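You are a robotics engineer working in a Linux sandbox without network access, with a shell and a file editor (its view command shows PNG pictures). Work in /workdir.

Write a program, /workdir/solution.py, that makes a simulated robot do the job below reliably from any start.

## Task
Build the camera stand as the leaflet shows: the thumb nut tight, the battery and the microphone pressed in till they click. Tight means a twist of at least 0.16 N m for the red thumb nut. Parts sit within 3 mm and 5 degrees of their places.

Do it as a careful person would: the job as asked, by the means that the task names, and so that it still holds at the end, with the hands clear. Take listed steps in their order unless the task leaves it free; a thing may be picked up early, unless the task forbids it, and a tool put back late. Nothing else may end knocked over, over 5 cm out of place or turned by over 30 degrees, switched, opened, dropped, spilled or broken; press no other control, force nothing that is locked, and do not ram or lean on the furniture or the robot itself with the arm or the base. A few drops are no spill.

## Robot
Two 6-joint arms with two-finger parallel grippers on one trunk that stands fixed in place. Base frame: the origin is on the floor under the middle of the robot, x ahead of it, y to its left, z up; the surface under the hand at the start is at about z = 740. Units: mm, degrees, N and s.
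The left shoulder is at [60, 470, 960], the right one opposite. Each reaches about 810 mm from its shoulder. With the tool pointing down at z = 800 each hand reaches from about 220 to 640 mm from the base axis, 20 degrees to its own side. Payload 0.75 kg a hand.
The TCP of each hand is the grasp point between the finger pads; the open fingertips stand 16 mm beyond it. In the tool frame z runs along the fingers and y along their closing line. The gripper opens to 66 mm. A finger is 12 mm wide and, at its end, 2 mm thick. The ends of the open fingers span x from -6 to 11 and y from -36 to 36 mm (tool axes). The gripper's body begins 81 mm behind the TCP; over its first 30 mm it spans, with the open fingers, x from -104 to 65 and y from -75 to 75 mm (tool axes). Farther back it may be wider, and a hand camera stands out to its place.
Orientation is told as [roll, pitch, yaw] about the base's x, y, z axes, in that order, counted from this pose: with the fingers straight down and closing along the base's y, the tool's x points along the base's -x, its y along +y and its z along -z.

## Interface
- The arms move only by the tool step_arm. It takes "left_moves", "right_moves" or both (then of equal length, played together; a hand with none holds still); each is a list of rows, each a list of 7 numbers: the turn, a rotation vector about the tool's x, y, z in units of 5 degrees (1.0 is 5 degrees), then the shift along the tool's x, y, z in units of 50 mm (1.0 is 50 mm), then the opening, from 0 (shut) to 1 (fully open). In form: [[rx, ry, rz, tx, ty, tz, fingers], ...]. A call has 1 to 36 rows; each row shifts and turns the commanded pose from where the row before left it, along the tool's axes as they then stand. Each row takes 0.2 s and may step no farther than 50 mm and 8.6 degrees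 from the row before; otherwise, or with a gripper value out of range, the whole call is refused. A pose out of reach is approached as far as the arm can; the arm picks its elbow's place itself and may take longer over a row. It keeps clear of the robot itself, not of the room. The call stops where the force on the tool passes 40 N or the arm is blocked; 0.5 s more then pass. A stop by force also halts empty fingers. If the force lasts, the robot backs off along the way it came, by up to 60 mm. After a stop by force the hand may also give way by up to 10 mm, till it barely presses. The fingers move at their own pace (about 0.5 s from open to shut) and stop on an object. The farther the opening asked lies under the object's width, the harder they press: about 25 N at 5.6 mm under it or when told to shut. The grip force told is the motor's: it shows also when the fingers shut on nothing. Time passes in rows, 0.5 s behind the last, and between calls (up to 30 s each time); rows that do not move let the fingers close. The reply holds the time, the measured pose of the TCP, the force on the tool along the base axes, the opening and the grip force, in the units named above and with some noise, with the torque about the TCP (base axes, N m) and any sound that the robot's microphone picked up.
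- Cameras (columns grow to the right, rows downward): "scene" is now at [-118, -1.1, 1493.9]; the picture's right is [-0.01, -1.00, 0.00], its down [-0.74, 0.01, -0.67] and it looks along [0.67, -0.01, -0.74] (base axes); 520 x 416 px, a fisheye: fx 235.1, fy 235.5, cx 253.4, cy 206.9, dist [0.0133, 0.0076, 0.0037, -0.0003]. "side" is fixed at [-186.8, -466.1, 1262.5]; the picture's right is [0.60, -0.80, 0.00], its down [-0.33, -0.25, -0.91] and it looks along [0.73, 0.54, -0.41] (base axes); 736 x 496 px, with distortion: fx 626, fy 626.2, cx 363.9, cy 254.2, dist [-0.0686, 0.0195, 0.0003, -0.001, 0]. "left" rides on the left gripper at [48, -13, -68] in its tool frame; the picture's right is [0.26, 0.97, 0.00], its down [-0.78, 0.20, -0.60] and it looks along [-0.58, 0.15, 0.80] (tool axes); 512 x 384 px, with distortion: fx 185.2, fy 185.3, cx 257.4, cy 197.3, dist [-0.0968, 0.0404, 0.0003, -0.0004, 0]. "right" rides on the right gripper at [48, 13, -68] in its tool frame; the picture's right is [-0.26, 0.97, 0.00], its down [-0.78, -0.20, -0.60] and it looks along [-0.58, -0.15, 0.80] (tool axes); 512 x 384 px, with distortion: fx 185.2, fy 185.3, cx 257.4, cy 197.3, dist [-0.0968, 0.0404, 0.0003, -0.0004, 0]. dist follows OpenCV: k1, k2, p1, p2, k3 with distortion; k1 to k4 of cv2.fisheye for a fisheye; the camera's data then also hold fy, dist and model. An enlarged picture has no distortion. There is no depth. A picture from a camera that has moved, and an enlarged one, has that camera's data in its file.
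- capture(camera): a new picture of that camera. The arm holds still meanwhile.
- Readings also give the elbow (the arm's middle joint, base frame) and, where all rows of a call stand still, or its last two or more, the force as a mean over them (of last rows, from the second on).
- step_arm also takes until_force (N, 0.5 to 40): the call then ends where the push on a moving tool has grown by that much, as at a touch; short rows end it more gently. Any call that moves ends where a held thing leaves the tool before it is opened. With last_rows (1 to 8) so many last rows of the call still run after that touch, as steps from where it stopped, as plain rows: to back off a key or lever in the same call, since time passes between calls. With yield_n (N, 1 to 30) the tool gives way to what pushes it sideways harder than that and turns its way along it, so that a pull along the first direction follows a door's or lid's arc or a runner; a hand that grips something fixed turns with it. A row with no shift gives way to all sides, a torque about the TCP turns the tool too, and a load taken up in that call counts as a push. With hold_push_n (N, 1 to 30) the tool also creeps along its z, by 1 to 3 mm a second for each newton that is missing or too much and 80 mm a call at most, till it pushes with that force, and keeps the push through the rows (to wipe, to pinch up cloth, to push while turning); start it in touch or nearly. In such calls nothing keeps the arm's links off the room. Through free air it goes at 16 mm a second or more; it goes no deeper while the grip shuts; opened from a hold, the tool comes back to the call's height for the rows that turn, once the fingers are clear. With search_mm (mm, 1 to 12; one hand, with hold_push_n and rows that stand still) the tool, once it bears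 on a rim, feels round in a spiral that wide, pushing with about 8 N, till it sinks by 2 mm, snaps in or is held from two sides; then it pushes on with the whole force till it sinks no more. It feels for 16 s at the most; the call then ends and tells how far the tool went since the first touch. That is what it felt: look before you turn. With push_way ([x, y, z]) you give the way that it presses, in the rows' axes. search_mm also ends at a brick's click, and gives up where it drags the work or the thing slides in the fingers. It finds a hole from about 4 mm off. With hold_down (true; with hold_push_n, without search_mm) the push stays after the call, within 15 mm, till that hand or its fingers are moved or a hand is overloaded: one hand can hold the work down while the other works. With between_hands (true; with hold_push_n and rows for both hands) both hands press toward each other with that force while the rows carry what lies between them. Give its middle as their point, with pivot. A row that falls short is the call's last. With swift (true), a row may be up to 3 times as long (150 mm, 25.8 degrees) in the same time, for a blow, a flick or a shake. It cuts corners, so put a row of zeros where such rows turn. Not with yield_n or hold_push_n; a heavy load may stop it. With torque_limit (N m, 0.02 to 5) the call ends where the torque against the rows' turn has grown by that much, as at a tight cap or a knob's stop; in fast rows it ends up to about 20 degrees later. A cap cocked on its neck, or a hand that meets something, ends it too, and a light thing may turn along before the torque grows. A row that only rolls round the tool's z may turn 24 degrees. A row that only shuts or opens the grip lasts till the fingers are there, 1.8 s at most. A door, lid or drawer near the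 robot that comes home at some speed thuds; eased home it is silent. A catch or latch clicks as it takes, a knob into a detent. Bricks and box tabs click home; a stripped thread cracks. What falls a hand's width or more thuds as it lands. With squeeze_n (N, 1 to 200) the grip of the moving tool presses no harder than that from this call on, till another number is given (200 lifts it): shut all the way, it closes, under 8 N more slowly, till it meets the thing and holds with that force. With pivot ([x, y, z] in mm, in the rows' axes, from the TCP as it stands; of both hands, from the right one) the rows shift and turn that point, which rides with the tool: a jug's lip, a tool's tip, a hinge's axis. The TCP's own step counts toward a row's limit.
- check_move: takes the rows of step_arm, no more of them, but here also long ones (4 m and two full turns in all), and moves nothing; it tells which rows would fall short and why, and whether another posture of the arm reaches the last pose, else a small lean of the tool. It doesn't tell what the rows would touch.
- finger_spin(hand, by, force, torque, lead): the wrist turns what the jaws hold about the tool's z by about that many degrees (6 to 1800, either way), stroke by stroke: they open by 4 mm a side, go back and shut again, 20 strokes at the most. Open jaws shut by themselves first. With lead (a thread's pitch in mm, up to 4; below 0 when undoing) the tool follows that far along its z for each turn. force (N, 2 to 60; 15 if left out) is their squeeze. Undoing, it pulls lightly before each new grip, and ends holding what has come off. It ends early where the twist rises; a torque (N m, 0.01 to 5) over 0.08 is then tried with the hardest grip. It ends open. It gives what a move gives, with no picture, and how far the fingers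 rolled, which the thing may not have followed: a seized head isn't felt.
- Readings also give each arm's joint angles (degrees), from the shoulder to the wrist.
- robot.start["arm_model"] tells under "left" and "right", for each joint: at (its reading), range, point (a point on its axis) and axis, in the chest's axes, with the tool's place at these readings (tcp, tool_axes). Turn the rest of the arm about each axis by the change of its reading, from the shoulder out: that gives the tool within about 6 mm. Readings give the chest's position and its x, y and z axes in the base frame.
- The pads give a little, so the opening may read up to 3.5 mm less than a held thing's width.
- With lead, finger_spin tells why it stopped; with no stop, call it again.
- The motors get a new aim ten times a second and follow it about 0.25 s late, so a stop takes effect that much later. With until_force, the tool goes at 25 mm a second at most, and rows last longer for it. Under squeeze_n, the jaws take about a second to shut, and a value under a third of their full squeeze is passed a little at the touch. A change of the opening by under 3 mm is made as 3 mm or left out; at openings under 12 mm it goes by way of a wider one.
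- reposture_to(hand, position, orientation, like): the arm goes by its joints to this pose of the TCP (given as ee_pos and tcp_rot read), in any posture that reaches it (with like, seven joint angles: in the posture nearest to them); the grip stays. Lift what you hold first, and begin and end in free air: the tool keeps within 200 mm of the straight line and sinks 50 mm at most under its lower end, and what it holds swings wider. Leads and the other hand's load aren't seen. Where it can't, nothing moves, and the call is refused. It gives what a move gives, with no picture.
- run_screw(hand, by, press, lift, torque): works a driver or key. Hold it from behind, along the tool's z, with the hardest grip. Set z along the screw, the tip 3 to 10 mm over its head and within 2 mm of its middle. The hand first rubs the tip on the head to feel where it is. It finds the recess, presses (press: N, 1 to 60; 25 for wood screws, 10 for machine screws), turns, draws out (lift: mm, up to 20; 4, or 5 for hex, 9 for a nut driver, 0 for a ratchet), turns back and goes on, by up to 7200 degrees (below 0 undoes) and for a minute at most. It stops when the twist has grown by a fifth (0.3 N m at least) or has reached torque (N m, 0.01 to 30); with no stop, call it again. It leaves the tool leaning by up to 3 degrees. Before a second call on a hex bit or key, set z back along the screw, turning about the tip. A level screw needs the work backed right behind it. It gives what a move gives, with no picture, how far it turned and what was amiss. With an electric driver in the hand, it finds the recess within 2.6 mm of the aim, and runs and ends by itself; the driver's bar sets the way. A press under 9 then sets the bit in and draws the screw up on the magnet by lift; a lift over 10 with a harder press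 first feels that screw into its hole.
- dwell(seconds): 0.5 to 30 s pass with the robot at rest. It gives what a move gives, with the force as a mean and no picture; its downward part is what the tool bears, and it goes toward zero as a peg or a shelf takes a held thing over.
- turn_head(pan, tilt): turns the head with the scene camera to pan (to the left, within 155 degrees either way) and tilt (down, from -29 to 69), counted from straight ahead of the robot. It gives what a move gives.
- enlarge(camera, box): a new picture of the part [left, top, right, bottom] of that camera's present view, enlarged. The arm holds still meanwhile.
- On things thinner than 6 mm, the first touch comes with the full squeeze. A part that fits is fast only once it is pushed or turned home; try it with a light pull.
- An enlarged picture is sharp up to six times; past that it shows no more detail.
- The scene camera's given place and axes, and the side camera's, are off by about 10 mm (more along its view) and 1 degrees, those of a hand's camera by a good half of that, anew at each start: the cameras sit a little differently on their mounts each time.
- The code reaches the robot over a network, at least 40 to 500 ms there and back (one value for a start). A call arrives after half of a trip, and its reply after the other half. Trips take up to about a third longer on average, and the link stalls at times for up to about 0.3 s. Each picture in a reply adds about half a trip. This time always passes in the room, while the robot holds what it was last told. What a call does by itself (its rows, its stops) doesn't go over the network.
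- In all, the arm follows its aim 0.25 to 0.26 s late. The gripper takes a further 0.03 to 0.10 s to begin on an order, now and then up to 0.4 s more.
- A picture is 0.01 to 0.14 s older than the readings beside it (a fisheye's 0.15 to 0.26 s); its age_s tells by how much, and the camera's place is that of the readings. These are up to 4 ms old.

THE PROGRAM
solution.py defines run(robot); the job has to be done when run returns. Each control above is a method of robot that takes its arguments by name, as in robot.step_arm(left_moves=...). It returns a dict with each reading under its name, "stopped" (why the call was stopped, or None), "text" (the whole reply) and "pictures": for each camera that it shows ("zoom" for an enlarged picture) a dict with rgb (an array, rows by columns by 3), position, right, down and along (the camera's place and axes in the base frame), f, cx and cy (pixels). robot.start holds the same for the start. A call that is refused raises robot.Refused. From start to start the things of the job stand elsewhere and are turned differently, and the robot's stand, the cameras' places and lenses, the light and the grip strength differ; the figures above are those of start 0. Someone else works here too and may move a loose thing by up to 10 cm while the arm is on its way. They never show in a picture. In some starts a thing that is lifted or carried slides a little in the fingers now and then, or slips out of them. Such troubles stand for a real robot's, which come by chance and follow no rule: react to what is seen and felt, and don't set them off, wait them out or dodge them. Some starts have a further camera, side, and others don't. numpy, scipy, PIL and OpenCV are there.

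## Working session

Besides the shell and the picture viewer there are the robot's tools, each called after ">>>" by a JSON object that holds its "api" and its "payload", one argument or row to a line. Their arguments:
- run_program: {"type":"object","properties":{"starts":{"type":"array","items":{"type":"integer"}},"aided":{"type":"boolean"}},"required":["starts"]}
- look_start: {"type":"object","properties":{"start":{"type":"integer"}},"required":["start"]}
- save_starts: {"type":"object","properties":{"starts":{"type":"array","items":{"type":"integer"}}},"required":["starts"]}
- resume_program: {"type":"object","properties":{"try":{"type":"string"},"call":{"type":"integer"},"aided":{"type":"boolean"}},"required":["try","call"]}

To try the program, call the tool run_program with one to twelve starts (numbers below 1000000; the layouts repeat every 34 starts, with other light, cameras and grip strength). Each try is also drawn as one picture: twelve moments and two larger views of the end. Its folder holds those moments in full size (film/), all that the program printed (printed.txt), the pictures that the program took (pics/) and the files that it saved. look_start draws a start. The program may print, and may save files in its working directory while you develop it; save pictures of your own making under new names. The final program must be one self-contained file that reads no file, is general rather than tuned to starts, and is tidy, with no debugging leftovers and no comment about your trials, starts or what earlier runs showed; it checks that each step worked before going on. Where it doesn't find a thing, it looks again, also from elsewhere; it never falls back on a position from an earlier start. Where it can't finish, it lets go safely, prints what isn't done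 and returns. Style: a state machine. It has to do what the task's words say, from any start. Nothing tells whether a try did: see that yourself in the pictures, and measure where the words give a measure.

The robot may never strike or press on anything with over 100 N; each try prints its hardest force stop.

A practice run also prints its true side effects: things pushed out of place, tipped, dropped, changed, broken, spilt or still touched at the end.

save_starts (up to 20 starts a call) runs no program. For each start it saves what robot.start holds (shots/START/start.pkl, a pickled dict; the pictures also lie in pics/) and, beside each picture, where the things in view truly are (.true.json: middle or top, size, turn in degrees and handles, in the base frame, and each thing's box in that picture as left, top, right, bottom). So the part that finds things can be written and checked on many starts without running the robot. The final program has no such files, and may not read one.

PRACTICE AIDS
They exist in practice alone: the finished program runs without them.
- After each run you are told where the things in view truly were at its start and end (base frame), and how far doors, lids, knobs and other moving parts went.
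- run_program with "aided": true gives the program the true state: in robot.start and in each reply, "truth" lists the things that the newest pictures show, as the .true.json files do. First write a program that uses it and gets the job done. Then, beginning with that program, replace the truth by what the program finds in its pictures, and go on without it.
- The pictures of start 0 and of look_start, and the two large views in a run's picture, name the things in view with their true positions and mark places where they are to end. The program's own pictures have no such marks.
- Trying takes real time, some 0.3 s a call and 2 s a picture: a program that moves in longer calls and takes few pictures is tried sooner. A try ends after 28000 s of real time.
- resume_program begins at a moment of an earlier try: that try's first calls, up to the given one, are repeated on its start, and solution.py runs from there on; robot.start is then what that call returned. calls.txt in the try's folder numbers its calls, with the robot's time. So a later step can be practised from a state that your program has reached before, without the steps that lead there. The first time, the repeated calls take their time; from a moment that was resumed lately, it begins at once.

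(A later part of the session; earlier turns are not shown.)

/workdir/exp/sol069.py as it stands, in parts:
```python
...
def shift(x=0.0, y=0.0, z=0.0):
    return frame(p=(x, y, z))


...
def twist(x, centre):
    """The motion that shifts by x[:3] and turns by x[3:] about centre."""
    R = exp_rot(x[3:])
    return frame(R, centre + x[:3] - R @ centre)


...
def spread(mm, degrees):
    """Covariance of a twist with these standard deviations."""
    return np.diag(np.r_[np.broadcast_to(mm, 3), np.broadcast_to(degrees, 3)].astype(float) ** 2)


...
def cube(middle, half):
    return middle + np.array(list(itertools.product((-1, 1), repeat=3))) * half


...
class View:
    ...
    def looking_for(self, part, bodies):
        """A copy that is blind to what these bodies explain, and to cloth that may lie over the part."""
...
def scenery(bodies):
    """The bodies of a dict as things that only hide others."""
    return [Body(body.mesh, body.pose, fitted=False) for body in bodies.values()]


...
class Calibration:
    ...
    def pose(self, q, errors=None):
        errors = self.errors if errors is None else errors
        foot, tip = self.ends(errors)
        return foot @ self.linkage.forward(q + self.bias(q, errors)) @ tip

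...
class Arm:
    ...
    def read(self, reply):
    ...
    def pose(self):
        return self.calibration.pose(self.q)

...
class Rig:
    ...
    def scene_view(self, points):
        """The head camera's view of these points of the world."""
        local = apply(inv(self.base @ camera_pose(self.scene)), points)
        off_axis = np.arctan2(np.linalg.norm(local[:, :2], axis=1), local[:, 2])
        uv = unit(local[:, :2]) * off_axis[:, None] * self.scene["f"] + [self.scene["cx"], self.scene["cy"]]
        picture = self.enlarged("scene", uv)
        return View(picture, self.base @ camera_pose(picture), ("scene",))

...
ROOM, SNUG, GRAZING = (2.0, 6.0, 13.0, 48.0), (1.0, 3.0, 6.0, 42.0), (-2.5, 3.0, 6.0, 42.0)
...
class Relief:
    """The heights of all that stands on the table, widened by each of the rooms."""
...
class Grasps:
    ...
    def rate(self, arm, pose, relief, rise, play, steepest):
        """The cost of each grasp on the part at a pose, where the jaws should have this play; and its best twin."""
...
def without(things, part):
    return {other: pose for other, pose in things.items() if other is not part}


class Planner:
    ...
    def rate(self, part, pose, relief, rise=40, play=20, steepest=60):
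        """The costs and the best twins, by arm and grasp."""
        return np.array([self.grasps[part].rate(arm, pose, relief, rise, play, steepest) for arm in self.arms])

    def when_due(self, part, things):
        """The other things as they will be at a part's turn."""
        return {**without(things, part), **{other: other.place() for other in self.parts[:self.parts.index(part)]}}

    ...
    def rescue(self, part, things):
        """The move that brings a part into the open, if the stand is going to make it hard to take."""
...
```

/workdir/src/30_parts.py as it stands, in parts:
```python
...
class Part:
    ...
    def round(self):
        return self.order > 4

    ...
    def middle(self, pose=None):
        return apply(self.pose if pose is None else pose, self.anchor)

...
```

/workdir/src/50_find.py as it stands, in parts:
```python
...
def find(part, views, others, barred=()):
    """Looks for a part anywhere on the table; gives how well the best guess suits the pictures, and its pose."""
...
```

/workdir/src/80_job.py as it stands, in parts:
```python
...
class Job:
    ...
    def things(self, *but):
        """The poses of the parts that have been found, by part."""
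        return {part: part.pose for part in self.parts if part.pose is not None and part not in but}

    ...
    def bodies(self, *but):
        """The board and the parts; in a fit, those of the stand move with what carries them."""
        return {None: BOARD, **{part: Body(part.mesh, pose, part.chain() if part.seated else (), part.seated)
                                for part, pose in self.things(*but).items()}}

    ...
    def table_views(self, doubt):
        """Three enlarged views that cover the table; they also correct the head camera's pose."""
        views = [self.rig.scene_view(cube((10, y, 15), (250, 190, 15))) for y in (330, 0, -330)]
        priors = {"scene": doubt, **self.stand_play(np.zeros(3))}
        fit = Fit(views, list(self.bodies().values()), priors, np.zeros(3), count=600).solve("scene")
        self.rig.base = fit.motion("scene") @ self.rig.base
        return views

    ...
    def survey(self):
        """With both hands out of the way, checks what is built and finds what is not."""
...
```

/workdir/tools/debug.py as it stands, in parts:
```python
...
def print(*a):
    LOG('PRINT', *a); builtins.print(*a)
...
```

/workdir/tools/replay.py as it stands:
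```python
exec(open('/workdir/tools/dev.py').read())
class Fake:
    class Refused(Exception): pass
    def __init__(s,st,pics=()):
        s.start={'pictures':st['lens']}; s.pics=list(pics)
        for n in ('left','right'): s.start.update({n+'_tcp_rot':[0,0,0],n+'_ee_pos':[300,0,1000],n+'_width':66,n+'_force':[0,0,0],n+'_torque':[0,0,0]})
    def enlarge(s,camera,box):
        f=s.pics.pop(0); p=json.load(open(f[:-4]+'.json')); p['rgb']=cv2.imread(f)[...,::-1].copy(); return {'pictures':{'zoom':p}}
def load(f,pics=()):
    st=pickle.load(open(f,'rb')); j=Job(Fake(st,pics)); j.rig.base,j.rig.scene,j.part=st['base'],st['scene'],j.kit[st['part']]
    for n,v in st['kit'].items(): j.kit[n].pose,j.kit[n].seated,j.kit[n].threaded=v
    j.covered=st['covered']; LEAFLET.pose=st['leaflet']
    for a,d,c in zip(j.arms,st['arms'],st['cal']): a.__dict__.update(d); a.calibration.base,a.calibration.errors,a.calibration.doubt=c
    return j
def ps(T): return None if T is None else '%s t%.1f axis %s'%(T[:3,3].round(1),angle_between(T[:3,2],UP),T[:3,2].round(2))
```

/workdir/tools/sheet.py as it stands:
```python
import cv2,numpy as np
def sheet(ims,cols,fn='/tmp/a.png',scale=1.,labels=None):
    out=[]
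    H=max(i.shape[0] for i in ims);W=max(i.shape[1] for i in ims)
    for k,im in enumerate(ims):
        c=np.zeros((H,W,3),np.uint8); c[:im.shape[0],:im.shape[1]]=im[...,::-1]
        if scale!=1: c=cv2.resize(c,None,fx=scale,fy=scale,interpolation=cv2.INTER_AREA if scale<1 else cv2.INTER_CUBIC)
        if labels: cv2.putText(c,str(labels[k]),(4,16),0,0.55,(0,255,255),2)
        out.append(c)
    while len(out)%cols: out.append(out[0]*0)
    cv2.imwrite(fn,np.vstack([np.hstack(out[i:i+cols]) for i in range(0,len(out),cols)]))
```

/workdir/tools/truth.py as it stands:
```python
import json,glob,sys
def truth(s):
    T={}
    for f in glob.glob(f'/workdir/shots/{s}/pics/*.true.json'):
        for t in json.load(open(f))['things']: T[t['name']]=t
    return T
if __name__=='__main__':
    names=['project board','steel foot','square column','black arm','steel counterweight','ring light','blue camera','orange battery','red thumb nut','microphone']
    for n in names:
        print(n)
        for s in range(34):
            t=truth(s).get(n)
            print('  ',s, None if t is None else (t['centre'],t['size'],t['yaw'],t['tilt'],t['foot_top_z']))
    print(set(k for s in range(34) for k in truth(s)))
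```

```bash
cd /workdir && sed -n 330,690p src/80_job.py
```

```text
    def start(self):
        """Clears the head camera's view and finds the board."""
        for arm in self.arms:
            arm.regain_aim()
            arm.follow(np.linspace(arm.q, PARKED, 30), speed=35)
            arm.parked = True
        self.rig.face_table()
        for half in (160, 200, 130):
            picture = self.rig.enlarged("scene", np.array([[260 - half, 208], [260 + half, 208]]))
            view = View(picture, camera_pose(picture))
            if find_board(view, list(self.bodies().values())):
                self.rig.base = view.pose @ inv(camera_pose(picture))
                views = self.table_views(spread(4, 0.4))
                if not any(find_leaflet(self.rig.scene_view(cube((300, 0, 130), (100, half_y, 135))))
                           for half_y in (280, 400)):
                    print("The leaflet is not seen; the hands keep clear of the back of the table.")
                self.covered = covered_spots(views)
                for arm in self.arms:
                    arm.calibration.base = self.rig.base
                self.kit["column"].pose = shift(*COLUMN_HOLDER, MAT)
                return self.calibrate
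        print("The board was not found.")
        return None

    def table_views(self, doubt):
        """Three enlarged views that cover the table; they also correct the head camera's pose."""
        views = [self.rig.scene_view(cube((10, y, 15), (250, 190, 15))) for y in (330, 0, -330)]
        priors = {"scene": doubt, **self.stand_play(np.zeros(3))}
        fit = Fit(views, list(self.bodies().values()), priors, np.zeros(3), count=600).solve("scene")
        self.rig.base = fit.motion("scene") @ self.rig.base
        return views

    def follow_foot(self, views):
        """Brings the stand's pose up to date if its foot has been shifted or turned on the mat."""
        foot, best, socket = self.foot, (0.0, self.foot.pose), apply(self.foot.pose, (*SOCKET, FOOT))
        for turn, mm, degrees in [(0, 2, 1), (0, 12, 8)] + [(turn, 45, 12) for turn in range(0, 360, 15)]:
            bodies, prior = self.bodies(), {foot: spread((mm, mm, 0.05), (0.05, 0.05, degrees))}
            for body in bodies.values():
                if foot in body.nodes:
                    body.pose = twist(np.r_[np.zeros(3), turn * UP], socket) @ body.pose
            score = Fit(views, list(bodies.values()), prior, socket).solve(foot, foot).matched(bodies[foot])[0]
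            if score > best[0] + 0.08 and np.linalg.norm(apply(bodies[foot].pose, (*SOCKET, FOOT)) - socket) < 110:
                best = score, bodies[foot].pose
            if best[0] > 0.66:
                break
        distance, angle = gap(foot.pose, best[1])
        if distance > 1.5 or angle > 0.6:
            motion = frame(rot_z(log_rot(best[1][:3, :3])[2]), best[1][:3, 3] * [1, 1, 0]) @ inv(foot.pose)
            for part in self.parts:
                if part.seated or part.threaded:
                    part.pose = motion @ part.pose

    def calibrate(self):
        """Each hand looks at its fingertips and at the board from a few poses."""
        relief = self.relief()
        for arm in self.arms:
            arm.opening = 44.0
            looks, tips = [], []
            for x, y, tilt, roll in ((-60, 230, 10, 0), (-50, 130, 30, 50), (-40, 130, 30, -50)):
                spot = np.array([x, -y * arm.side, 170.0])
                way = np.degrees(np.arctan2(*(spot - arm.shoulder)[1::-1]))
                R = rot_z(way) @ rot_y(-tilt) @ np.diag([-1.0, 1, -1]) @ rot_z(roll)
                self.travel(arm, np.clip(arm.joints(frame(R, spot)), *JOINT_RANGE), relief)
                looks.append((arm.q, self.rig.hand_view(arm)))
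                tips.append(self.rig.hand_view(arm, cube((3, 0, 2), (20, 45, 20))))
            fit = Fit(tips, [Body(fingertips_mesh(arm.width), np.eye(4))], {"hand": spread(4.5, 0.4)},
                      arm.camera[:3, 3]).solve("hand").solve("hand")
            arm.mount_error = fit.motion("hand")
            for q, view in looks:
                view.pose = arm.mount_error @ view.pose
                view.cover(fingers_mesh(arm.width), np.eye(4), 3)
                view.pose = arm.calibration.pose(q) @ view.pose
                H, doubt = arm.calibration.forecast(q, view.pose[:3, 3])
                fit = Fit([view], [BOARD, Body(self.foot.mesh, self.foot.pose)], {"hand": doubt}, view.pose[:3, 3],
                          count=500).solve("hand").solve("hand")
                if fit.matched()[0] > 0.35:
                    arm.calibration.learn(H, doubt, *fit.found("hand"))
                arm.calibration.moved(60)
            self.park(arm)
        return self.survey

    def survey(self):
        """With both hands out of the way, checks what is built and finds what is not."""
        for arm in self.arms:
            self.park(arm)
        self.move = None
        views = self.table_views(spread(0.5, 0.1))
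        self.follow_foot(views)
        for part in map(self.kit.get, EASIEST_FIRST):
            carries = any(other.base is part and (other.seated or other.threaded) for other in self.parts)
            if not (carries or part.felt):
                self.track(part, views)
        if self.battery.pose is not None and not self.battery.seated:
            close = self.rig.scene_view(cube(self.battery.middle(), 40))
            read_label(self.battery, [close], scenery(self.bodies(self.battery)))
        waiting = [part for part in self.parts if not part.seated]
        if not waiting or self.tries[waiting[0]] >= TRIES or self.setbacks >= SETBACKS:
            return None
        self.part = next((part for part in waiting if part.pose is None and not self.searches[part]), waiting[0])
        return self.take_nut if self.part.threaded else self.search if self.part.pose is None else self.plan

    def search(self):
        """Looks for a part with the hands' cameras; each search looks from another side and is less choosy.

        What it finds is then looked at from all sides. It skips places at which the part has been missed twice."""
        part, earlier, others = self.part, self.searches[self.part], scenery(self.bodies(self.part))
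        barred = [a for a, b in itertools.combinations(self.barred[part], 2) if np.linalg.norm(a - b) < 25]
        self.tries[part] += 1
        self.searches[part] += 1
        for spot in LOOKOUTS if part.pose is None else [part.middle()[:2]] + LOOKOUTS:
            views = self.look_out(spot, SIDES[earlier % 3])
            score, pose = find(part, views, others, barred)
            if score > max(0.45 - 0.05 * earlier, 0.3):
                part.pose = pose
                views += [view for side in SIDES for view in self.look_out(part.middle()[:2], side)]
                part.found_at(best_of([(score / 3, pose), find(part, views, others, barred)])[1])
                return self.survey
        del self.barred[part][:1]
        if not (earlier and self.may_feel()):
            raise Setback(f"the {part.name} is not to be seen")
        return self.feel

    def feel(self):
        """Feels for a part where cloth may hide it, touch by touch, with the shut fingertips.

        An arm goes all the way down till it has met the part or the table once, which tells its true height."""
        part, self.move = self.part, None
        hunch, relief, levelled = Hunch(part, self.covered), self.relief(part), set()
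        for _ in range(TOUCHES):
            arm, tool = hunch.next_touch(self.arms, relief)
            depth, leeway = (TOUCH_TO, 4.5) if arm in levelled else (hunch.height + 10, 7.5)
            self.make_way_for(arm)
            arm.opening = 0.0
            self.travel(arm, arm.joints(shift(z=TOUCH_FROM) @ tool), relief)
            held_up = arm.lower(shift(z=3 - depth) @ tool, SHUT_TIPS, depth - 3) > -3
            height = apply(arm.pose, SHUT_TIPS)[2]
            hit = held_up and abs(height - hunch.height) < leeway
            if hit or held_up and height < leeway:
                arm.calibration.learn_height(arm.q, SHUT_TIPS, hunch.height * hit)
                levelled.add(arm)
            hunch.touched(arm.pose, hit)
            self.touches[part] += 1
            arm.line(shift(z=TOUCH_FROM + max(hunch.height - height, 0)) @ arm.pose)
            if (pose := hunch.pose()) is not None:
                part.found_at(pose, felt=True)
                return self.survey
        part.left_its_place()
        raise Setback(f"the {part.name} is neither to be seen nor to be felt")

    # ------------------------------------------------------------ states: moving a part

    def plan(self):
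        """Chooses the next pick and place; where there is none, the part that is due gets a closer look."""
        self.tries[self.part] += 1
        self.move = self.planner.next_move(self.part, self.things())
        if self.move is None:
            print(f"No hand can bring the {self.part.name} to its place from where it seems to lie.")
            return self.search
        self.part = self.move.part
        self.make_way_for(self.move.arm)
        return self.reach

    def reach(self):
        """Goes to just before the part, lines the jaws up by looking from close by, and puts them round it."""
        arm, part, planned = self.move.arm, self.part, self.part.pose
        arm.opening = self.opening(part.pose @ self.move.grasp)
        self.travel(arm, arm.joints(part.pose @ self.move.grasp @ shift(z=-BACK_OFF)), self.relief())
        for first, doubt in ((True, spread(5, 6)), (False, spread(1.5, 2))):
            seen, hidden = self.look_closely(arm, doubt)
            covered = np.any(np.abs(self.covered - complex(*part.middle()[:2])) < 3)
            if first and covered and hidden and self.may_feel() and not (seen or part.felt):
                return self.feel
            if not (seen or hidden or part.felt):
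                self.barred[part].append(part.middle())
                part.left_its_place()
                raise Setback(f"the {part.name} is not where it was")
            distance, angle = gap(planned @ self.move.grasp, part.pose @ self.move.grasp)
            if distance > 20 or angle > 15:
                raise Setback(f"the {part.name} lies otherwise than it seemed")
            arm.move(part.pose @ self.move.grasp @ shift(z=-LINE_UP), slack=4 if first else 1.5)
        arm.move(part.pose @ self.move.grasp, slack=1.5)
        return self.grasp

    def grasp(self):
        arm, part = self.move.arm, self.part
        arm.grip(0)
        self.barred[part] = self.barred[part] + [part.middle()] if arm.width < EMPTY else []
        self.grip, self.move.origin, self.rig.clicked = inv(self.move.grasp), part.pose, False
        part.left_its_place()
        self.lift()
        return self.carry

    def carry(self):
        arm, part = self.move.arm, self.part
        above = part.travel + 25 if self.move.final else 40
        self.travel(arm, arm.joints(self.tool_for(self.move.target, above)), self.relief())
        self.check_hold()
        self.move.target = self.look_at_held()
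        tool = self.tool_for(self.move.target, 0)
        planned, needed = discomfort(arm.joints(np.array([self.move.target @ self.move.grasp, tool])))
        clearance = self.relief().clearance(tool[None], *gripper_points(round(arm.width)))[0]
        if clearance < -3 or planned < 1 and needed == np.inf:
            raise Setback(f"the {part.name} has slid too far in the jaws")
        return self.fit if self.move.final else self.lay

    def lay(self):
        """Sets the part down on the mat, to take it anew."""
        target = self.move.target
        self.bring(target, 5, slack=3)
        self.lower(target, 0)
        self.part.pose = target
        self.let_go(self.move.arm)
        return self.survey

    def fit(self):
        """Lines the part up over its seat and lowers it in; where it stands on the rim it hops aside."""
        part = self.part
        self.bring(self.move.target, part.travel + 14, slack=3)
        for number, hop in enumerate(HOPS):
            self.bring(shift(*hop) @ self.move.target, part.travel + HOVER, slack=2)
            self.check_hold()
            if number < 3 or number % 4 == 3:
                self.move.target = self.look_at_held()
            target = shift(*hop) @ self.move.target
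            self.bring(target, part.travel + HOVER - 0.5)
            height = self.lower(target, part.travel)
            if height > part.travel - part.entry:
                height = self.wiggle(target, 2)
            if height < part.travel - part.entry:
                self.move.target = target
                return {"click": self.press, "thread": self.start_thread}.get(part.fastening, self.sink)
        raise Setback(f"the {part.name} does not go in")

    def sink(self):
        """Works a part that has entered its seat all the way down."""
        target = self.move.target
        for force in (3, 4, 6, 8):
            if self.height(target) > 1.5 and self.lower(target, np.inf) > 1.5:
                self.wiggle(target, force)
        return self.release

    def press(self):
        """Presses the part in till it clicks; if it does not, once more with a fresh and higher grip."""
        arm, target = self.move.arm, self.move.target
        if not self.push_home(target):
            arm.grip(self.opening(arm.pose))
            arm.move(shift(z=3) @ target @ self.move.grasp, slack=2)
            arm.grip(0)
            self.grip = inv(arm.pose) @ shift(z=1) @ target
            self.check_hold()
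            if not (self.rig.clicked or self.push_home(target)):
                self.part.ink[0] -= INK
                raise Setback(f"the {self.part.name} does not click")
        return self.release

    def start_thread(self):
        """Lets the nut stand on the thread, after a first stroke under a light push if the joints allow one."""
        part, arm = self.part, self.move.arm
        part.pose = self.move.target @ shift(z=self.height(self.move.target))
        part.threaded, self.to_turn = True, THREAD
        if discomfort(arm.joints(part.pose @ frame(rot_z(-2 * STROKE_STEP)) @ inv(self.grip))) < np.inf:
            self.stroke(inv(self.grip), push=2.0, most=95)
        part.threaded = self.height(self.move.target) < part.travel - 1
        if not part.threaded:
            raise Setback(f"the {part.name} does not take the thread")
        self.let_go(arm)
        return self.take_nut

    def take_nut(self):
        """Goes to the threaded nut with the grasp that makes the longest strokes."""
        part = self.part
        part.pose = shift(*part.pose[:3, 3])
        self.tries[part] += 1
        self.move = self.planner.strokes(part, self.things())
        arm, part.pose = self.move.arm, self.move.target
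        tool = part.pose @ self.move.grasp
        self.make_way_for(arm)
        arm.opening = STROKE_OPENING
        self.travel(arm, arm.joints(arm.short_of(tool, tool @ shift(z=-BACK_OFF))), self.relief())
        arm.line(tool @ shift(z=-20))
        return self.screw

    def screw(self):
        """Looks how far the nut has come, and gives it about a turn more, stroke by stroke."""
        part, move, arm = self.part, self.move, self.move.arm
        offset = self.look_at_seat(arm)[:3, 3]
        if np.hypot(*offset[:2]) > 4 or offset[2] > part.travel + 2:
            raise Setback(f"the {part.name} is not on its thread")
        self.to_turn = np.clip(self.to_turn, *((offset[2] + np.array([-1.5, 1.0])) * 360 / PITCH))
        move.looks += 1
        if move.looks > 14:
            raise Setback(f"the {part.name} does not get tight")
        begin, enough = frame(move.target[:3, :3], part.pose[:3, 3]), self.to_turn - 360
        while self.to_turn > enough:
            part.pose = begin
            arm.move(begin @ move.grasp, slack=2.5)
            arm.grip(0)
            if arm.width < move.width - 5:
                raise Setback(f"the jaws have missed the {part.name}")
            path, tight = self.stroke(move.grasp, push=5.0)
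            if tight and self.to_turn > 2 * CAREFUL_FROM:
                self.to_turn = 2 * CAREFUL_FROM
                raise Setback(f"the {part.name} resists before the end of its thread")
            if tight:
                return self.release
            arm.ease()
            arm.grip(STROKE_OPENING)
            arm.follow(path[::-1], speed=40)
            begin = frame(begin[:3, :3], part.pose[:3, 3])
        return self.screw

    def release(self):
        """Lets go of the part and, unless its click has told so, checks that it is in its place."""
        arm, part = self.move.arm, self.part
        enough = FAINT if self.holding() or part.threaded else 2 * FAINT
        if self.grip is not None:
            part.pose = arm.pose @ self.grip
        self.let_go(arm)
        if not self.clicked_home():
            on_axis = shift(z=part.anchor[2])
            distance, angle = gap(on_axis, self.look_at_seat(arm, enough) @ on_axis)
            if distance > 3 or angle > (8 if part.threaded else 4):
                raise Setback(f"the {part.name} does not sit right")
            if part.fastening and not part.threaded:
                raise Setback(f"the {part.name} is in its place but not fastened")
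        part.pose, part.seated = part.place(), True
        return self.survey

    def recover(self):
        """Puts down what is held, or draws the empty hand back, and starts afresh.

        A part that has clicked home, or has left the jaws over its seat, is checked there."""
        move, part = self.move, self.part
        if move is None:
            return self.start if self.rig.scene is None else self.survey
        arm = move.arm
        move.failures += 1
        self.planner.blame(move)
        if self.grip is not None and move.failures < 4 and not part.threaded:
            over_seat = move.final and gap(arm.pose @ self.grip, move.target)[0] < part.travel + 30
            if self.clicked_home() or over_seat and not self.holding():
                return self.release
        if self.holding() and not part.threaded:
            arm.ease()
            if move.failures < 4:
                self.lift()
                self.move = self.planner.laying(move, inv(self.grip), self.things(part))
                return self.carry
            self.set_down()
        if not arm.parked and move.failures < 6:
            self.let_go(arm)
        return self.survey


def run(robot):
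    Job(robot).run()
```

```bash
cd /workdir && cat tools/dev.py; sed -n 1,200p src/60_arm.py; cat runs/069_start4035/printed.txt; ls runs/069_start4035 runs/070_start4035 runs/070_start4035/s; head -40 runs/070_start4035/log.txt
```

```text
import sys,glob,pickle,json,time,os
sys.path.insert(0,'/workdir/tools')
from sheet import sheet
from truth import truth
for _f in sorted(glob.glob(os.environ.get('SRC','/workdir/src/*.py'))): exec(compile(open(_f).read(),_f,'exec'))
np.set_printoptions(precision=2,suppress=True,linewidth=170)
def told(p):
    R=np.c_[p['right'],p['down'],p['along']]; U,_,V=np.linalg.svd(R); return frame(U@V,p['position'])
def pinhole(p):
    if 'dist' not in p: return p
    K=np.array([[p['f'],0,p['cx']-.5],[0,p['fy'],p['cy']-.5],[0,0,1]]); N=K.copy(); N[0,0]=N[1,1]=175
    h,w=p['rgb'].shape[:2]
    m=cv2.initUndistortRectifyMap(K,np.array(p['dist']),None,N,(w,h),cv2.CV_32FC1)
    q=dict(p); q['rgb']=cv2.remap(p['rgb'],*m,cv2.INTER_CUBIC); q['f']=175; q.pop('dist'); return q
def overlay(v,bodies,gamma=0.6,scale=1,col=(255,0,255),crop=None):
    im=(255*(v.rgb/255.)**gamma).astype(np.uint8)
    e=cv2.morphologyEx(v.hidden,cv2.MORPH_GRADIENT,np.ones((2,2),np.uint8)); im[e>0]=(0,255,255)
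    if scale!=1: im=cv2.resize(im,None,fx=scale,fy=scale,interpolation=cv2.INTER_CUBIC)
    for b in bodies:
        o=Outline(v,b,bodies,np.zeros(3),5000)
        for u in (o.uv+.5)*scale-.5:
            im[int(round(u[1])),int(round(u[0]))]=col
    return im
def plot(panels,W=1400,H=170,out='/tmp/a.png'):
    ims=[]
    for series in panels:
        im=np.full((H,W,3),255,np.uint8); lo=min(np.min(s) for s in series); hi=max(np.max(s) for s in series)+1e-6
        Y=lambda v:H-8-(v-lo)/(hi-lo)*(H-16)
        cv2.line(im,(0,int(Y(0))),(W,int(Y(0))),(200,200,200)); cv2.line(im,(0,H-1),(W,H-1),(0,0,0))
        for s,c in zip(series,((220,0,0),(0,0,220),(0,150,0),(0,0,0),(200,0,200))):
            p=np.c_[np.linspace(50,W-5,len(s)),Y(np.array(s))].astype(np.int32); cv2.polylines(im,[p],False,c,1,cv2.LINE_AA)
        cv2.putText(im,'%.2f'%hi,(0,14),0,.45,(0,0,0)); cv2.putText(im,'%.2f'%lo,(0,H-6),0,.45,(0,0,0)); ims.append(im)
    cv2.imwrite(out,np.vstack(ims))
# ---------------------------------------------------------------- the arms
# Joints: waist, shoulder, elbow, forearm roll, wrist pitch, wrist roll.

UPPER_ARM, FOREARM, HAND = 305.85, 300.0, 199.72
TOOL_AXES = np.array([[0, 0, 1.0], [0, 1, 0], [-1, 0, 0]])
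# The range that moves are planned in, and the one that the motors accept.
JOINT_RANGE = np.array([[-60, -90, 30, -150, 14, -165], [130, 68, 160, 150, 118, 165]], float)
JOINT_LIMITS = np.array([[-170, -98, 15, -168, -100, -168], [170, 70, 175, 168, 124, 168]], float)
STIFFNESS = np.array([43, 265, 227, 20, 37, 10.4])
# How far a joint trails its aim: by friction, by friction per metre of lever, and by sag per metre of lever.
DRAG = np.array([0.11, 0.02, 0.02, 0.06, 0.1, 0.07])
LOAD_DRAG = np.array([0, 1.5, 0.85, 0, 0, 0])
SAG = np.array([0, 2.6, 1.6, 7.2, 0.8, 0])
# How exactly a joint makes a small step, and the errors of a pose that weigh alike.
STEP_SCATTER = np.array([0.09, 0.2, 0.12])
TOLERANCE = np.array([0.4, 0.4, 1.0, 0.55, 0.55, 0.55])
# The motors ignore turns of the tool below about half a degree, so every other row rolls by this much.
FLICK = np.array([0, 0, 0, 0, 0, 0.8])
FULL_OPENING, EMPTY = 66.0, 0.8
PINCH = np.array([3.5, 0.0, 8.0])


class Setback(Exception):
    """A step did not work out; the job goes on from a fresh look at the table."""


class Linkage:
    """The nominal geometry of one arm, in the base frame."""

    def __init__(self, side):
        self.signs = np.array([side, 1, 1, side, 1, side])
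        self.shoulder = np.array([60.0, -470.0 * side, 960.0])

    def links(self, q):
        """Elbow, wrist and tool pose."""
        q = np.asarray(q, float) * self.signs
        waist = rot_z(q[..., 0])
        elbow = self.shoulder + UPPER_ARM * (waist @ rot_y(q[..., 1] - 78.77))[..., 0]
        forearm = waist @ rot_y(q[..., 1] + q[..., 2] - 90)
        wrist = elbow + FOREARM * forearm[..., 0]
        R = forearm @ rot_x(q[..., 3]) @ rot_y(q[..., 4]) @ rot_x(q[..., 5]) @ TOOL_AXES
        return elbow, wrist, frame(R, wrist + HAND * R[..., 2])

    def forward(self, q):
        return self.links(q)[2]

    def inverse(self, T):
        """Joints for a tool pose, elbow up; the arm is nearly straight where the pose is too far off."""
        x, y, z = np.moveaxis(T[..., :3, 3] - HAND * T[..., :3, 2] - self.shoulder, -1, 0)
        out = np.hypot(x, y)
        bend = np.arccos(np.clip((out ** 2 + z ** 2 - UPPER_ARM ** 2 - FOREARM ** 2) / (2 * UPPER_ARM * FOREARM),
                                 -1, 0.997))
        rise = np.arctan2(z, out) + np.arctan2(FOREARM * np.sin(bend), UPPER_ARM + FOREARM * np.cos(bend))
        waist, bend, rise = np.degrees([np.arctan2(y, x), bend, rise])
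        M = np.swapaxes(rot_z(waist) @ rot_y(bend - rise), -1, -2) @ T[..., :3, :3] @ TOOL_AXES.T
        wrist = np.degrees([np.arctan2(M[..., 1, 0], -M[..., 2, 0]), np.arccos(np.clip(M[..., 0, 0], -1, 1)),
                            np.arctan2(M[..., 0, 1], M[..., 0, 2])])
        return np.stack([waist, 78.77 - rise, bend + 11.23, *wrist], -1) * self.signs

    def rates(self, q, point):
        """Metres that a point of the tool moves, along x, y and z, per radian of each joint."""
        T = self.forward(np.asarray(q)[..., None, :] + 0.01 * np.r_[np.zeros((1, 6)), np.eye(6)])
        places = T[..., :3, :3] @ np.asarray(point, float) + T[..., :3, 3]
        return (places[..., 1:, :] - places[..., :1, :]) / np.radians(10)

    def levers(self, q):
        """The levers with which the hand's weight acts on the joints."""
        return self.rates(q, (0, 0, -130))[..., 2]


class Calibration:
    """A Kalman estimate of where the tool truly is in the world, given the joint readings.

    Its errors: joint offsets, joint sag, a twist of the arm's foot, and a rest that holds only nearby.
    """
    NEARBY = np.array([1.5, 1.5, 1.5, 0.5, 0.5, 0.5])

    def __init__(self, linkage):
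        self.linkage, self.base = linkage, np.eye(4)
        self.errors = np.zeros(24)
        self.doubt = np.diag(np.r_[1, 1, 1.2, 2.5, 2, 1.5, 0, 1, 1, 4, 4, 0, 9, 9, 9, 0.8, 0.8, 0.8, self.NEARBY] ** 2)

    def bias(self, q, errors):
        return errors[:6] + errors[6:12] * self.linkage.levers(q)

    def ends(self, errors):
        return self.base @ twist(errors[12:18], self.linkage.shoulder), twist(errors[18:], np.zeros(3))

    def pose(self, q, errors=None):
        errors = self.errors if errors is None else errors
        foot, tip = self.ends(errors)
        return foot @ self.linkage.forward(q + self.bias(q, errors)) @ tip

    def joints(self, T, exact=True):
        foot, tip = self.ends(self.errors)
        true = self.linkage.inverse(inv(foot) @ T @ inv(tip))
        q = true - self.errors[:6]
        for _ in range(2 * exact):
            q = true - self.bias(q, self.errors)
        return q

    def forecast(self, q, centre):
        """How the tool's twist about centre depends on the errors, and its covariance."""
        T = self.pose(q)
        H = np.array([twist_between(T, self.pose(q, self.errors + 0.01 * e), centre) for e in np.eye(24)]).T * 100
        return H, H @ self.doubt @ H.T + spread(0.1, 0.03)

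    def learn(self, H, before, x, after):
        """Takes in a fit that found the twist x and narrowed its covariance from before to after."""
        gain = self.doubt @ H.T @ np.linalg.inv(before)
        self.errors = self.errors + gain @ x
        self.doubt = self.doubt - gain @ (before - after) @ gain.T

    def learn_height(self, q, point, height):
        """Takes in that a point of the tool is truly at this height."""
        centre = apply(self.pose(q), point)
        H, doubt = self.forecast(q, centre)
        gain = doubt[2] / (doubt[2, 2] + 0.1)
        self.learn(H, doubt, gain * (height - centre[2]), doubt - np.outer(gain, doubt[2]))

    def moved(self, degrees):
        keep = np.r_[np.ones(18), np.full(6, np.exp(-degrees / 60))]
        self.errors = self.errors * keep
        self.doubt = self.doubt * np.outer(keep, keep)
        self.doubt[18:, 18:] += np.diag(self.NEARBY ** 2 * (1 - keep[-1] ** 2) + self.NEARBY ** 2 * 0.01)


class Arm:
    """Moves one soft arm to poses in the world, leading its joints by their friction and sag."""

    def __init__(self, rig, name):
        self.rig, self.name, self.side = rig, name, -1 if name == "left" else 1
        self.linkage = Linkage(self.side)
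        self.calibration = Calibration(self.linkage)
        self.q, self.trim = None, np.zeros(6)
        self.read(rig.robot.start)
        self.lose_aim()
        self.opening = FULL_OPENING
        self.camera = inv(self.told) @ camera_pose(rig.lens[name])
        self.mount_error = np.eye(4)
        self.parked = False

    def read(self, reply):
        R = Rotation.from_euler("xyz", reply[self.name + "_tcp_rot"], degrees=True).as_matrix()
        self.told = frame(R @ np.diag([-1.0, 1, -1]), reply[self.name + "_ee_pos"])
        self.width, self.force = reply[self.name + "_width"], np.array(reply[self.name + "_force"])
        self.torque = np.array(reply[self.name + "_torque"])
        before, self.q = self.q, self.linkage.inverse(self.told)
        travel = 0.0 if before is None else np.abs(self.q - before).max()
        if travel > 0.5:
            self.calibration.moved(travel)
            self.trim *= np.exp(-travel / 150)

    @property
    def pose(self):
        return self.calibration.pose(self.q)

    @property
    def shoulder(self):
        return apply(self.calibration.base, self.linkage.shoulder)

    @property
    def upright_torque(self):
        """The torque about the vertical; the wrist's roll, which reads most smoothly, has extra weight."""
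        way = UP + self.told[:3, 2] * self.told[2, 2]
        return self.torque @ way / way[2]

    def joints(self, T):
        return self.calibration.joints(T)

    def jacobian(self, point):
        """The twist about a point of the tool per degree of each joint."""
        poses = self.calibration.pose(self.q + 0.01 * np.r_[np.zeros((1, 6)), np.eye(6)])
        return np.array([twist_between(poses[0], T, apply(poses[0], point)) for T in poses[1:]]).T * 100

    def drag(self, q):
        return DRAG + LOAD_DRAG * np.abs(self.linkage.levers(q))

    def at_ease(self, q):
        """The aim that holds the joints at q, with their friction idle."""
        return q + SAG * self.linkage.levers(q) + self.trim

    def strain(self, force, point, q=None):
        """How far the joints give when a point of the tool presses with this force."""
        return np.degrees(self.linkage.rates(self.q if q is None else q, point) @ force / STIFFNESS)

    def command(self, aims, **options):
        """Sends the aim through these joint positions."""
        aims = np.clip(aims, *JOINT_LIMITS)
        self.rest, rows = aims[-1], []
        for T in self.linkage.forward(aims + np.outer(np.arange(len(aims))[::-1] % 2, -FLICK * self.side)):
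            start = self.aim
            distance, angle = gap(start, T)
            count = int(max(distance / 48, angle / 8.3)) + 1
            for k in range(count):
                following = blend(start, T, (k + 1) / count)
                D, self.aim = inv(self.aim) @ following, following
                rows.append([float(a) for a in (*log_rot(D[:3, :3]) / 5, *D[:3, 3] / 50, self.opening / FULL_OPENING)])
        self.parked = False
        for k in range(0, len(rows), 36):
Setback: the thumb nut has slid too far in the jaws.
No hand can bring the microphone to its place from where it seems to lie.
No hand can bring the microphone to its place from where it seems to lie.
No hand can bring the microphone to its place from where it seems to lie.
Setback: the microphone is not to be seen.
No hand can bring the microphone to its place from where it seems to lie.
No hand can bring the microphone to its place from where it seems to lie.
No hand can bring the microphone to its place from where it seems to lie.
Setback: the microphone is not to be seen.
No hand can bring the microphone to its place from where it seems to lie.
No hand can bring the microphone to its place from where it seems to lie.
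Not done: the microphone is not fitted.
runs/069_start4035:
calls.txt
film
film.png
pics
printed.txt
solution.py

runs/070_start4035:
calls.txt
film
film.png
log.txt
o
pics
printed.txt
s
solution.py

runs/070_start4035/s:
0040_plan_batt.pkl
0081_plan_batt.pkl
0126_plan_batt.pkl
0151_fit_batt.pkl
0168_press_batt.pkl
   0.0    4 == start  call None
  15.5   15   leaflet#1 True [210.6 -27.3   0.9] t0.3 y-6
  15.5   15 == calibrate  call 5
  38.7   26   fit#2 hand[ 4.5 -0.8 -3.5  0.3  0.3 -0.3] ? 0.93/0.87
  38.7   26   fit#3 hand[ 4.3 -0.6 -3.8  0.3  0.5 -0.1] ? 0.92/0.85
  38.7   27   fit#4 hand[-12.9   3.8  12.1   0.7   1.3  -2.6] brd 0.81/0.65 foot 0.89/0.88
  38.7   27   fit#5 hand[-12.9   3.7  12.2   0.7   1.3  -2.6] brd 0.82/0.65 foot 0.90/0.89
  38.7   27   fit#6 hand[ 0.1  0.3 -0.8  0.3 -0.5  0.1] brd 0.90/0.88 foot 0.83/0.80
  38.7   27   fit#7 hand[ 0.2  0.3 -0.7  0.3 -0.5  0.1] brd 0.90/0.87 foot 0.83/0.80
  38.7   27   fit#8 hand[ 0.9  0.6  0.5  0.   0.2 -0.1] brd 0.91/0.85 foot 0.82/0.71
  38.7   27   fit#9 hand[ 0.9  0.5  0.5  0.1  0.2 -0.1] brd 0.90/0.84 foot 0.82/0.71
  71.5   43   fit#10 hand[ 8.2  3.1 -2.9 -0.1  0.2  0.3] ? 0.75/0.72
  71.5   43   fit#11 hand[ 8.1  3.1 -2.9 -0.1  0.2  0.3] ? 0.74/0.72
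  71.5   44   fit#12 hand[-15.2  -7.1  17.6   1.4   2.   -0.7] brd 0.86/0.83 foot 0.87/0.83
  71.5   44   fit#13 hand[-15.2  -7.1  17.6   1.4   2.   -0.7] brd 0.86/0.83 foot 0.87/0.83
  71.5   44   fit#14 hand[ 2.4 -2.4  0.2 -0.1  0.2 -0.1] brd 0.90/0.81 foot 0.84/0.78
  71.5   44   fit#15 hand[ 2.4 -2.4  0.2 -0.1  0.2 -0.1] brd 0.90/0.81 foot 0.84/0.78
  71.5   44   fit#16 hand[-1.8  0.7 -0.4 -0.5 -0.5 -0.2] brd 0.88/0.85 foot 0.87/0.81
  71.5   44   fit#17 hand[-1.8  0.7 -0.4 -0.5 -0.5 -0.2] brd 0.88/0.85 foot 0.87/0.81
  84.8   50   mount [ 4.33 -0.59 -3.84  0.26  0.47 -0.12] errors [ 0.4 -0.4  0.4  0.   1.8 -1.9  0.   0.2 -0.1  0.   0.   0.  -5.5  2.9  6.6 -0.2 -0.3 -0.2 -0.  -0.  -0.  -0.   0.   0. ]
  84.8   50   mount [ 8.12  3.13 -2.89 -0.06  0.22  0.31] errors [-0.3 -0.8  0.5  2.5  1.5 -0.5  0.   0.3 -0.1 -0.  -0.4  0.  -9.2 -5.6  7.3  0.3 -0.5 -0.2 -0.1  0.   0.   0.   0.  -0. ]
  84.8   50 == survey  call 16
  84.8   53   weigh#0 column 0.63 [ 75.1 362.1   9.2] t0.2 y0 moved 0.2 0.2
  84.8   54   find ring light 0.83 [ 178.  -345.8    6.3] t4.9 y1
  84.8   64   find arm 0.65 [-84.1 510.8   4.5] t2.2 y-89
  84.8   66   find camera 0.66 [-130.6 -308.     9. ] t0.6 y17
  84.8   67   find battery 0.75 [208.9 322.4  13.6] t90.7 y-135
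  84.8   68   find thumb nut 0.75 [ -29.  -425.4    0.2] t1.9 y-0
  84.8   79   find microphone 0.43 [128.3 -72.1  20.7] t89.7 y-55
  84.8   94   find microphone 0.46 [128.3 -73.3  20.8] t89.8 y-59
  84.8  100   find counterweight 0.35 [  45.4 -461.4    1. ] t3.5 y-3
  84.8  107   find counterweight 0.34 [  46.4 -462.3    0. ] t0.1 y-2
  84.8  108     print -0.02 z-0.0 [-0.02] [75]
  84.8  108     print 0.28 z1.0 [0.28] [49]
  84.8  108   ink [ 0.28 -0.02  0.    0.  ] turned 90
  84.8  109   survey#18
  84.8  109 == plan battery call 16
  84.8  125   move microphone left cost 12.5  w 24.0 RELAY [-27.  289.8  21. ] t90.0 y150 tilts 38 35 [ 36.  67.  42.   8.  32. 145.] [ 39.  39.  98. -42.  55. -51.]
  84.8  125 == reach microphone call 16
 158.6  139   fit#19 hand[ 1.5  0.4 -1.1 -0.2  0.5 -0.2] foot[-0.8 -0.6 -0.   0.   0.  -0.3] brd 0.97/0.00 foot 0.68/0.57
```

```bash
cd /workdir && cat > /tmp/r1.py <<'E'
exec(open('/workdir/tools/replay.py').read())
j=load('runs/070_start4035/s/0040_plan_batt.pkl')
mic=j.kit['microphone']
for p in j.parts: print(p.name, ps(p.pose))
P=j.planner
def rep(pose):
    mic.pose=pose; th=j.things()
    out=[]
    for room in (ROOM,SNUG,GRAZING):
        now, later = (P.rate(mic, th[mic], Relief(others, room), mic.rise, steepest=75)[:, 0].min() for others in (without(th, mic), P.when_due(mic, th)))
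        out.append('%.1f/%.1f'%(now,later))
    m=P.rescue(mic,th)
    return ' '.join(out), None if m is None else round(m.cost,1)
p0=mic.pose.copy()
for dx,dy,a in [(0,0,0),(3,0,0),(6,0,0),(0,-3,0),(0,3,0),(3,-3,0),(0,0,4),(0,0,-4),(0,0,10),(0,0,-10),(0,0,180),(10,0,0),(15,0,0)]:
    c=mic.middle(p0)
    print(dx,dy,a,rep(shift(dx,dy,0)@twist(np.r_[0,0,0,0,0,a],c)@p0))
E
time python3 /tmp/r1.py; sed -n 1,205p src/30_parts.py | grep -n -i -A14 'microphone' | head -80; sed -n 1,70p runs/069_start4035/calls.txt | cut -c1-160 | sed -n 38,60p
```

```text
foot [0. 0. 0.] t0.0 axis [0. 0. 1.]
battery [200.  331.7   0.5] t1.2 axis [-0.02 -0.    1.  ]
column [ 75. 362.   9.] t0.0 axis [0. 0. 1.]
arm [-84.1 510.8   4.5] t2.2 axis [-0.    0.04  1.  ]
thumb nut [ -29.  -425.4    0.2] t1.9 axis [ 0.03 -0.02  1.  ]
counterweight [  46.4 -462.3    0. ] t0.1 axis [-0. -0.  1.]
ring light [ 178.  -345.8    6.3] t4.9 axis [ 0.08 -0.    1.  ]
camera [-130.6 -308.     9. ] t0.6 axis [0.01 0.01 1.  ]
microphone [128.3 -73.3  20.8] t89.8 axis [-0.43  0.9   0.  ]
0 0 0 ('4.0/inf 3.5/inf 2.9/inf', np.float64(12.5))
3 0 0 ('4.1/inf 3.6/inf 3.0/inf', np.float64(12.6))
6 0 0 ('4.2/inf 3.7/inf 3.1/inf', np.float64(12.6))
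0 -3 0 ('inf/inf 3.5/inf 3.0/inf', np.float64(14.9))
0 3 0 ('3.8/inf 3.4/inf 2.9/inf', np.float64(12.4))
3 -3 0 ('inf/inf 3.6/inf 3.1/inf', np.float64(15.0))
0 0 4 ('inf/inf 3.1/inf 3.0/inf', np.float64(14.6))
0 0 -4 ('4.0/inf 3.5/inf 2.9/inf', np.float64(12.5))
0 0 10 ('inf/inf inf/inf inf/inf', None)
0 0 -10 ('inf/inf inf/inf 3.9/inf', None)
0 0 180 ('2.4/inf 2.3/inf 2.1/inf', np.float64(10.2))
10 0 0 ('4.4/inf 3.8/inf 3.3/inf', np.float64(12.8))
15 0 0 ('inf/inf inf/inf 4.5/inf', None)
87:def microphone_mesh():
88-    mesh = Mesh().lathe(WOOD, (0.8, 0), (1.7, 1.5), (1.7, 14), n=12).lathe(STEEL, (8, 14), (8, 34), n=24)
89-    return mesh.lathe(BLACK, (8.7, 34), (12, 37.3), (12, 54), (8.3, 60), n=24)
90-
91-
92-def tube_mesh(colour, *profile, n=32):
93-    return Mesh().lathe(colour, *profile, hollow=True, n=n)
94-
95-
96-def nut_mesh():
97-    return tube_mesh(RED, (9.5, 0), (9.5, 4.4), (15, 4.5), (15, 14.55), (14.55, 15), (4.75, 15), (4.3, 14.55), (4.3, 0),
98-                     n=40)
99-
100-
101-class Part:
--
196:        Part("microphone", microphone_mesh(), BLACK, (0, 0, 46), 24, [X, (0.95, 0, -0.3), (0.75, 0, 0.66), Z], 1,
197-             [((0, 0, 44), Y, 24), ((0, 0, 51), Y, 24), ((0, 0, 24), Y, 16), ((0, 0, 4.5), Y, 3.4)],
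198-             "camera", shift(0, 0, 29), 14, "click"),
199-    ]
200-    kit = {part.name: part for part in parts}
201-    for part in parts:
202-        part.base = kit.get(part.base)
203-    return kit
204-
205-
38 116.6 s enlarge
39 131.9 s enlarge
40 135.8 s enlarge
41 140.6 s reposture_to
42 148.7 s step_arm
43 152.1 s step_arm
44 152.2 s enlarge
45 152.5 s enlarge
46 156.4 s step_arm
47 157.9 s step_arm
48 159.4 s step_arm
49 159.5 s enlarge
50 159.7 s enlarge
51 163.1 s step_arm
52 164.5 s step_arm
53 166.0 s step_arm
54 168.1 s step_arm
55 170.3 s step_arm
56 177.2 s step_arm
57 177.3 s enlarge
58 177.6 s enlarge
59 177.8 s enlarge
60 180.6 s step_arm
real	2m44.637s
user	2m44.283s
sys	0m0.436s
```

```bash
cd /workdir && cat > /tmp/r2.py <<'E'
exec(open('/workdir/tools/replay.py').read())
d='runs/069_start4035/pics/'
j=load('runs/070_start4035/s/0040_plan_batt.pkl')
mic=j.kit['microphone']; p070=mic.pose.copy(); mic.pose=None
for f in ('044','045','046','047','049','051'):
    p=json.load(open(d+f+'_zoom.json')); print(f,p['f'],np.round(p['along'],2))
j.rig.robot.pics=[d+f+'_zoom.png' for f in ('044','045','046')]
views=j.table_views(spread(3,0.5))
others=scenery(j.bodies(mic)); vs=[v.looking_for(mic,others) for v in views]
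s,pose=find(mic,vs,others,[]); print('tiles',s,ps(pose))
j.rig.robot.pics=[d+'047_zoom.png']
close=j.rig.scene_view(cube(mic.middle(pose),mic.radius+30)).looking_for(mic,others)
s2,pose2=find(mic,[close],others,[]); print('close',s2,ps(pose2))
E
(time python3 /tmp/r2.py) 2>&1 | tail -15; grep -n -i 'microphone' runs/070_start4035/log.txt | head -12; ls runs/069_start4035/pics | sed -n 80,110p | tr '\n' ' '
```

```text
044 909.0 [ 0.71  0.   -0.71]
045 1057.7 [ 0.71  0.   -0.71]
046 990.7 [ 0.71  0.   -0.71]
047 1373.8 [ 0.71  0.   -0.71]
049 1167.1 [ 0.71  0.   -0.71]
051 1203.3 [ 0.71  0.   -0.71]
tiles 0.3870358946898814 [124.3 -74.2  20.8] t89.8 axis [-0.46  0.89  0.  ]
close 0.44634680114757097 [129.1 -72.9  20.6] t89.7 axis [-0.44  0.9   0.01]

real	0m19.066s
user	0m19.396s
sys	0m0.468s
29:  84.8   79   find microphone 0.43 [128.3 -72.1  20.7] t89.7 y-55
30:  84.8   94   find microphone 0.46 [128.3 -73.3  20.8] t89.8 y-59
38:  84.8  125   move microphone left cost 12.5  w 24.0 RELAY [-27.  289.8  21. ] t90.0 y150 tilts 38 35 [ 36.  67.  42.   8.  32. 145.] [ 39.  39.  98. -42.  55. -51.]
39:  84.8  125 == reach microphone call 16
41: 158.6  139   weigh#20 microphone 0.56 [128.5 -72.   22.4] t89.3 y-72 moved 2.1 1.0
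43: 158.6  139   weigh#22 microphone 0.55 [129.1 -72.4  21. ] t90.0 y131 moved 0.0 0.0
45: 164.0  143   weigh#24 microphone 0.54 [128.9 -72.5  21.5] t89.3 y-78 moved 0.6 0.7
47: 164.0  144   weigh#26 microphone 0.56 [129.2 -72.7  21. ] t89.9 y-62 moved 0.0 0.0
50: 175.7  150 == grasp microphone call 27
52: 181.4  155 == carry microphone call 30
55: 197.2  168 == lay microphone call 32
58: 215.1  181 == survey microphone call 44
1003_zoom.png 1009_zoom.json 1009_zoom.png 1010_zoom.json 1010_zoom.png 1016_zoom.json 1016_zoom.png 1017_zoom.json 1017_zoom.png 1019_zoom.json 1019_zoom.png 1020_zoom.json 1020_zoom.png 1023_zoom.json 1023_zoom.png 1024_zoom.json 1024_zoom.png 1025_zoom.json 1025_zoom.png 1029_zoom.json 1029_zoom.png 1030_zoom.json 1030_zoom.png 1036_zoom.json 1036_zoom.png 1037_zoom.json 1037_zoom.png 1039_zoom.json 1039_zoom.png 1040_zoom.json 1040_zoom.png 
```

```bash
cd /workdir && ls runs/069_start4035/pics | grep -E '^0(3[89]|4|5)[0-9]?_' | grep png | tr '\n' ' '; echo; sed -n 28,42p runs/069_start4035/calls.txt | cut -c1-200; echo; sed -n 28,42p runs/070_start4035/calls.txt | cut -c1-200; cat > /tmp/r3.py <<'E'
exec(open('/workdir/tools/replay.py').read())
d='runs/069_start4035/pics/'
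j=load('runs/070_start4035/s/0040_plan_batt.pkl',[d+f+'_zoom.png' for f in ('044','045','046','047','049','051')])
for p in j.parts[1:]:
    if p.name!='column': p.pose=None
j.table_views0=j.table_views
j.table_views=lambda doubt: j.table_views0(spread(3,0.5))
j.survey()
for p in j.parts: print(p.name, ps(p.pose))
print(j.rig.robot.pics)
pickle.dump({p.name:p.pose for p in j.parts},open('/tmp/poses069.pkl','wb'))
mic=j.kit['microphone'];P=j.planner; th=j.things()
for room in (ROOM,SNUG,GRAZING):
    print([P.rate(mic, th[mic], Relief(others, room), mic.rise, steepest=75)[:, 0].min() for others in (without(th, mic), P.when_due(mic, th))])
E
(time python3 /tmp/r3.py) 2>&1 | tail -22
```

```text
039_zoom.png 040_zoom.png 044_zoom.png 045_zoom.png 046_zoom.png 047_zoom.png 049_zoom.png 051_zoom.png 057_zoom.png 058_zoom.png 
28 65.4 s enlarge
29 65.6 s enlarge
30 72.2 s step_arm
31 72.3 s enlarge
32 72.6 s enlarge
33 82.6 s step_arm
34 85.8 s step_arm
35 86.0 s enlarge
36 86.2 s enlarge
37 86.4 s enlarge
38 116.6 s enlarge
39 131.9 s enlarge
40 135.8 s enlarge
41 140.6 s reposture_to
42 148.7 s step_arm

28 64.8 s enlarge
29 65.0 s enlarge
30 71.5 s step_arm
31 71.6 s enlarge
32 71.8 s enlarge
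33 81.5 s step_arm
34 84.8 s step_arm
35 84.9 s enlarge
36 85.2 s enlarge
37 85.4 s enlarge
38 113.8 s enlarge
39 124.7 s enlarge
40 127.5 s enlarge
41 145.7 s reposture_to
42 153.8 s step_arm
foot [0. 0. 0.] t0.0 axis [0. 0. 1.]
battery [200.2 331.7   0.4] t1.0 axis [-0.02 -0.01  1.  ]
column [ 75. 362.   9.] t0.0 axis [0. 0. 1.]
arm [-84.  510.5   4.6] t2.1 axis [-0.    0.04  1.  ]
thumb nut [ -28.7 -425.7    0. ] t0.2 axis [ 0. -0.  1.]
counterweight [  44.2 -467.5    1.7] t6.2 axis [0.09 0.06 0.99]
ring light [ 178.5 -345.9    6. ] t5.6 axis [0.1 0.  1. ]
camera [-131.2 -308.1    9.1] t1.3 axis [0.02 0.01 1.  ]
microphone [129.  -72.9  20.8] t89.8 axis [-0.43  0.9   0.  ]
[]
[np.float64(3.968266910163557), np.float64(inf)]
[np.float64(3.48665461552737), np.float64(inf)]
[np.float64(2.9383164753523996), np.float64(inf)]

real	0m43.608s
user	0m44.531s
sys	0m0.676s
```

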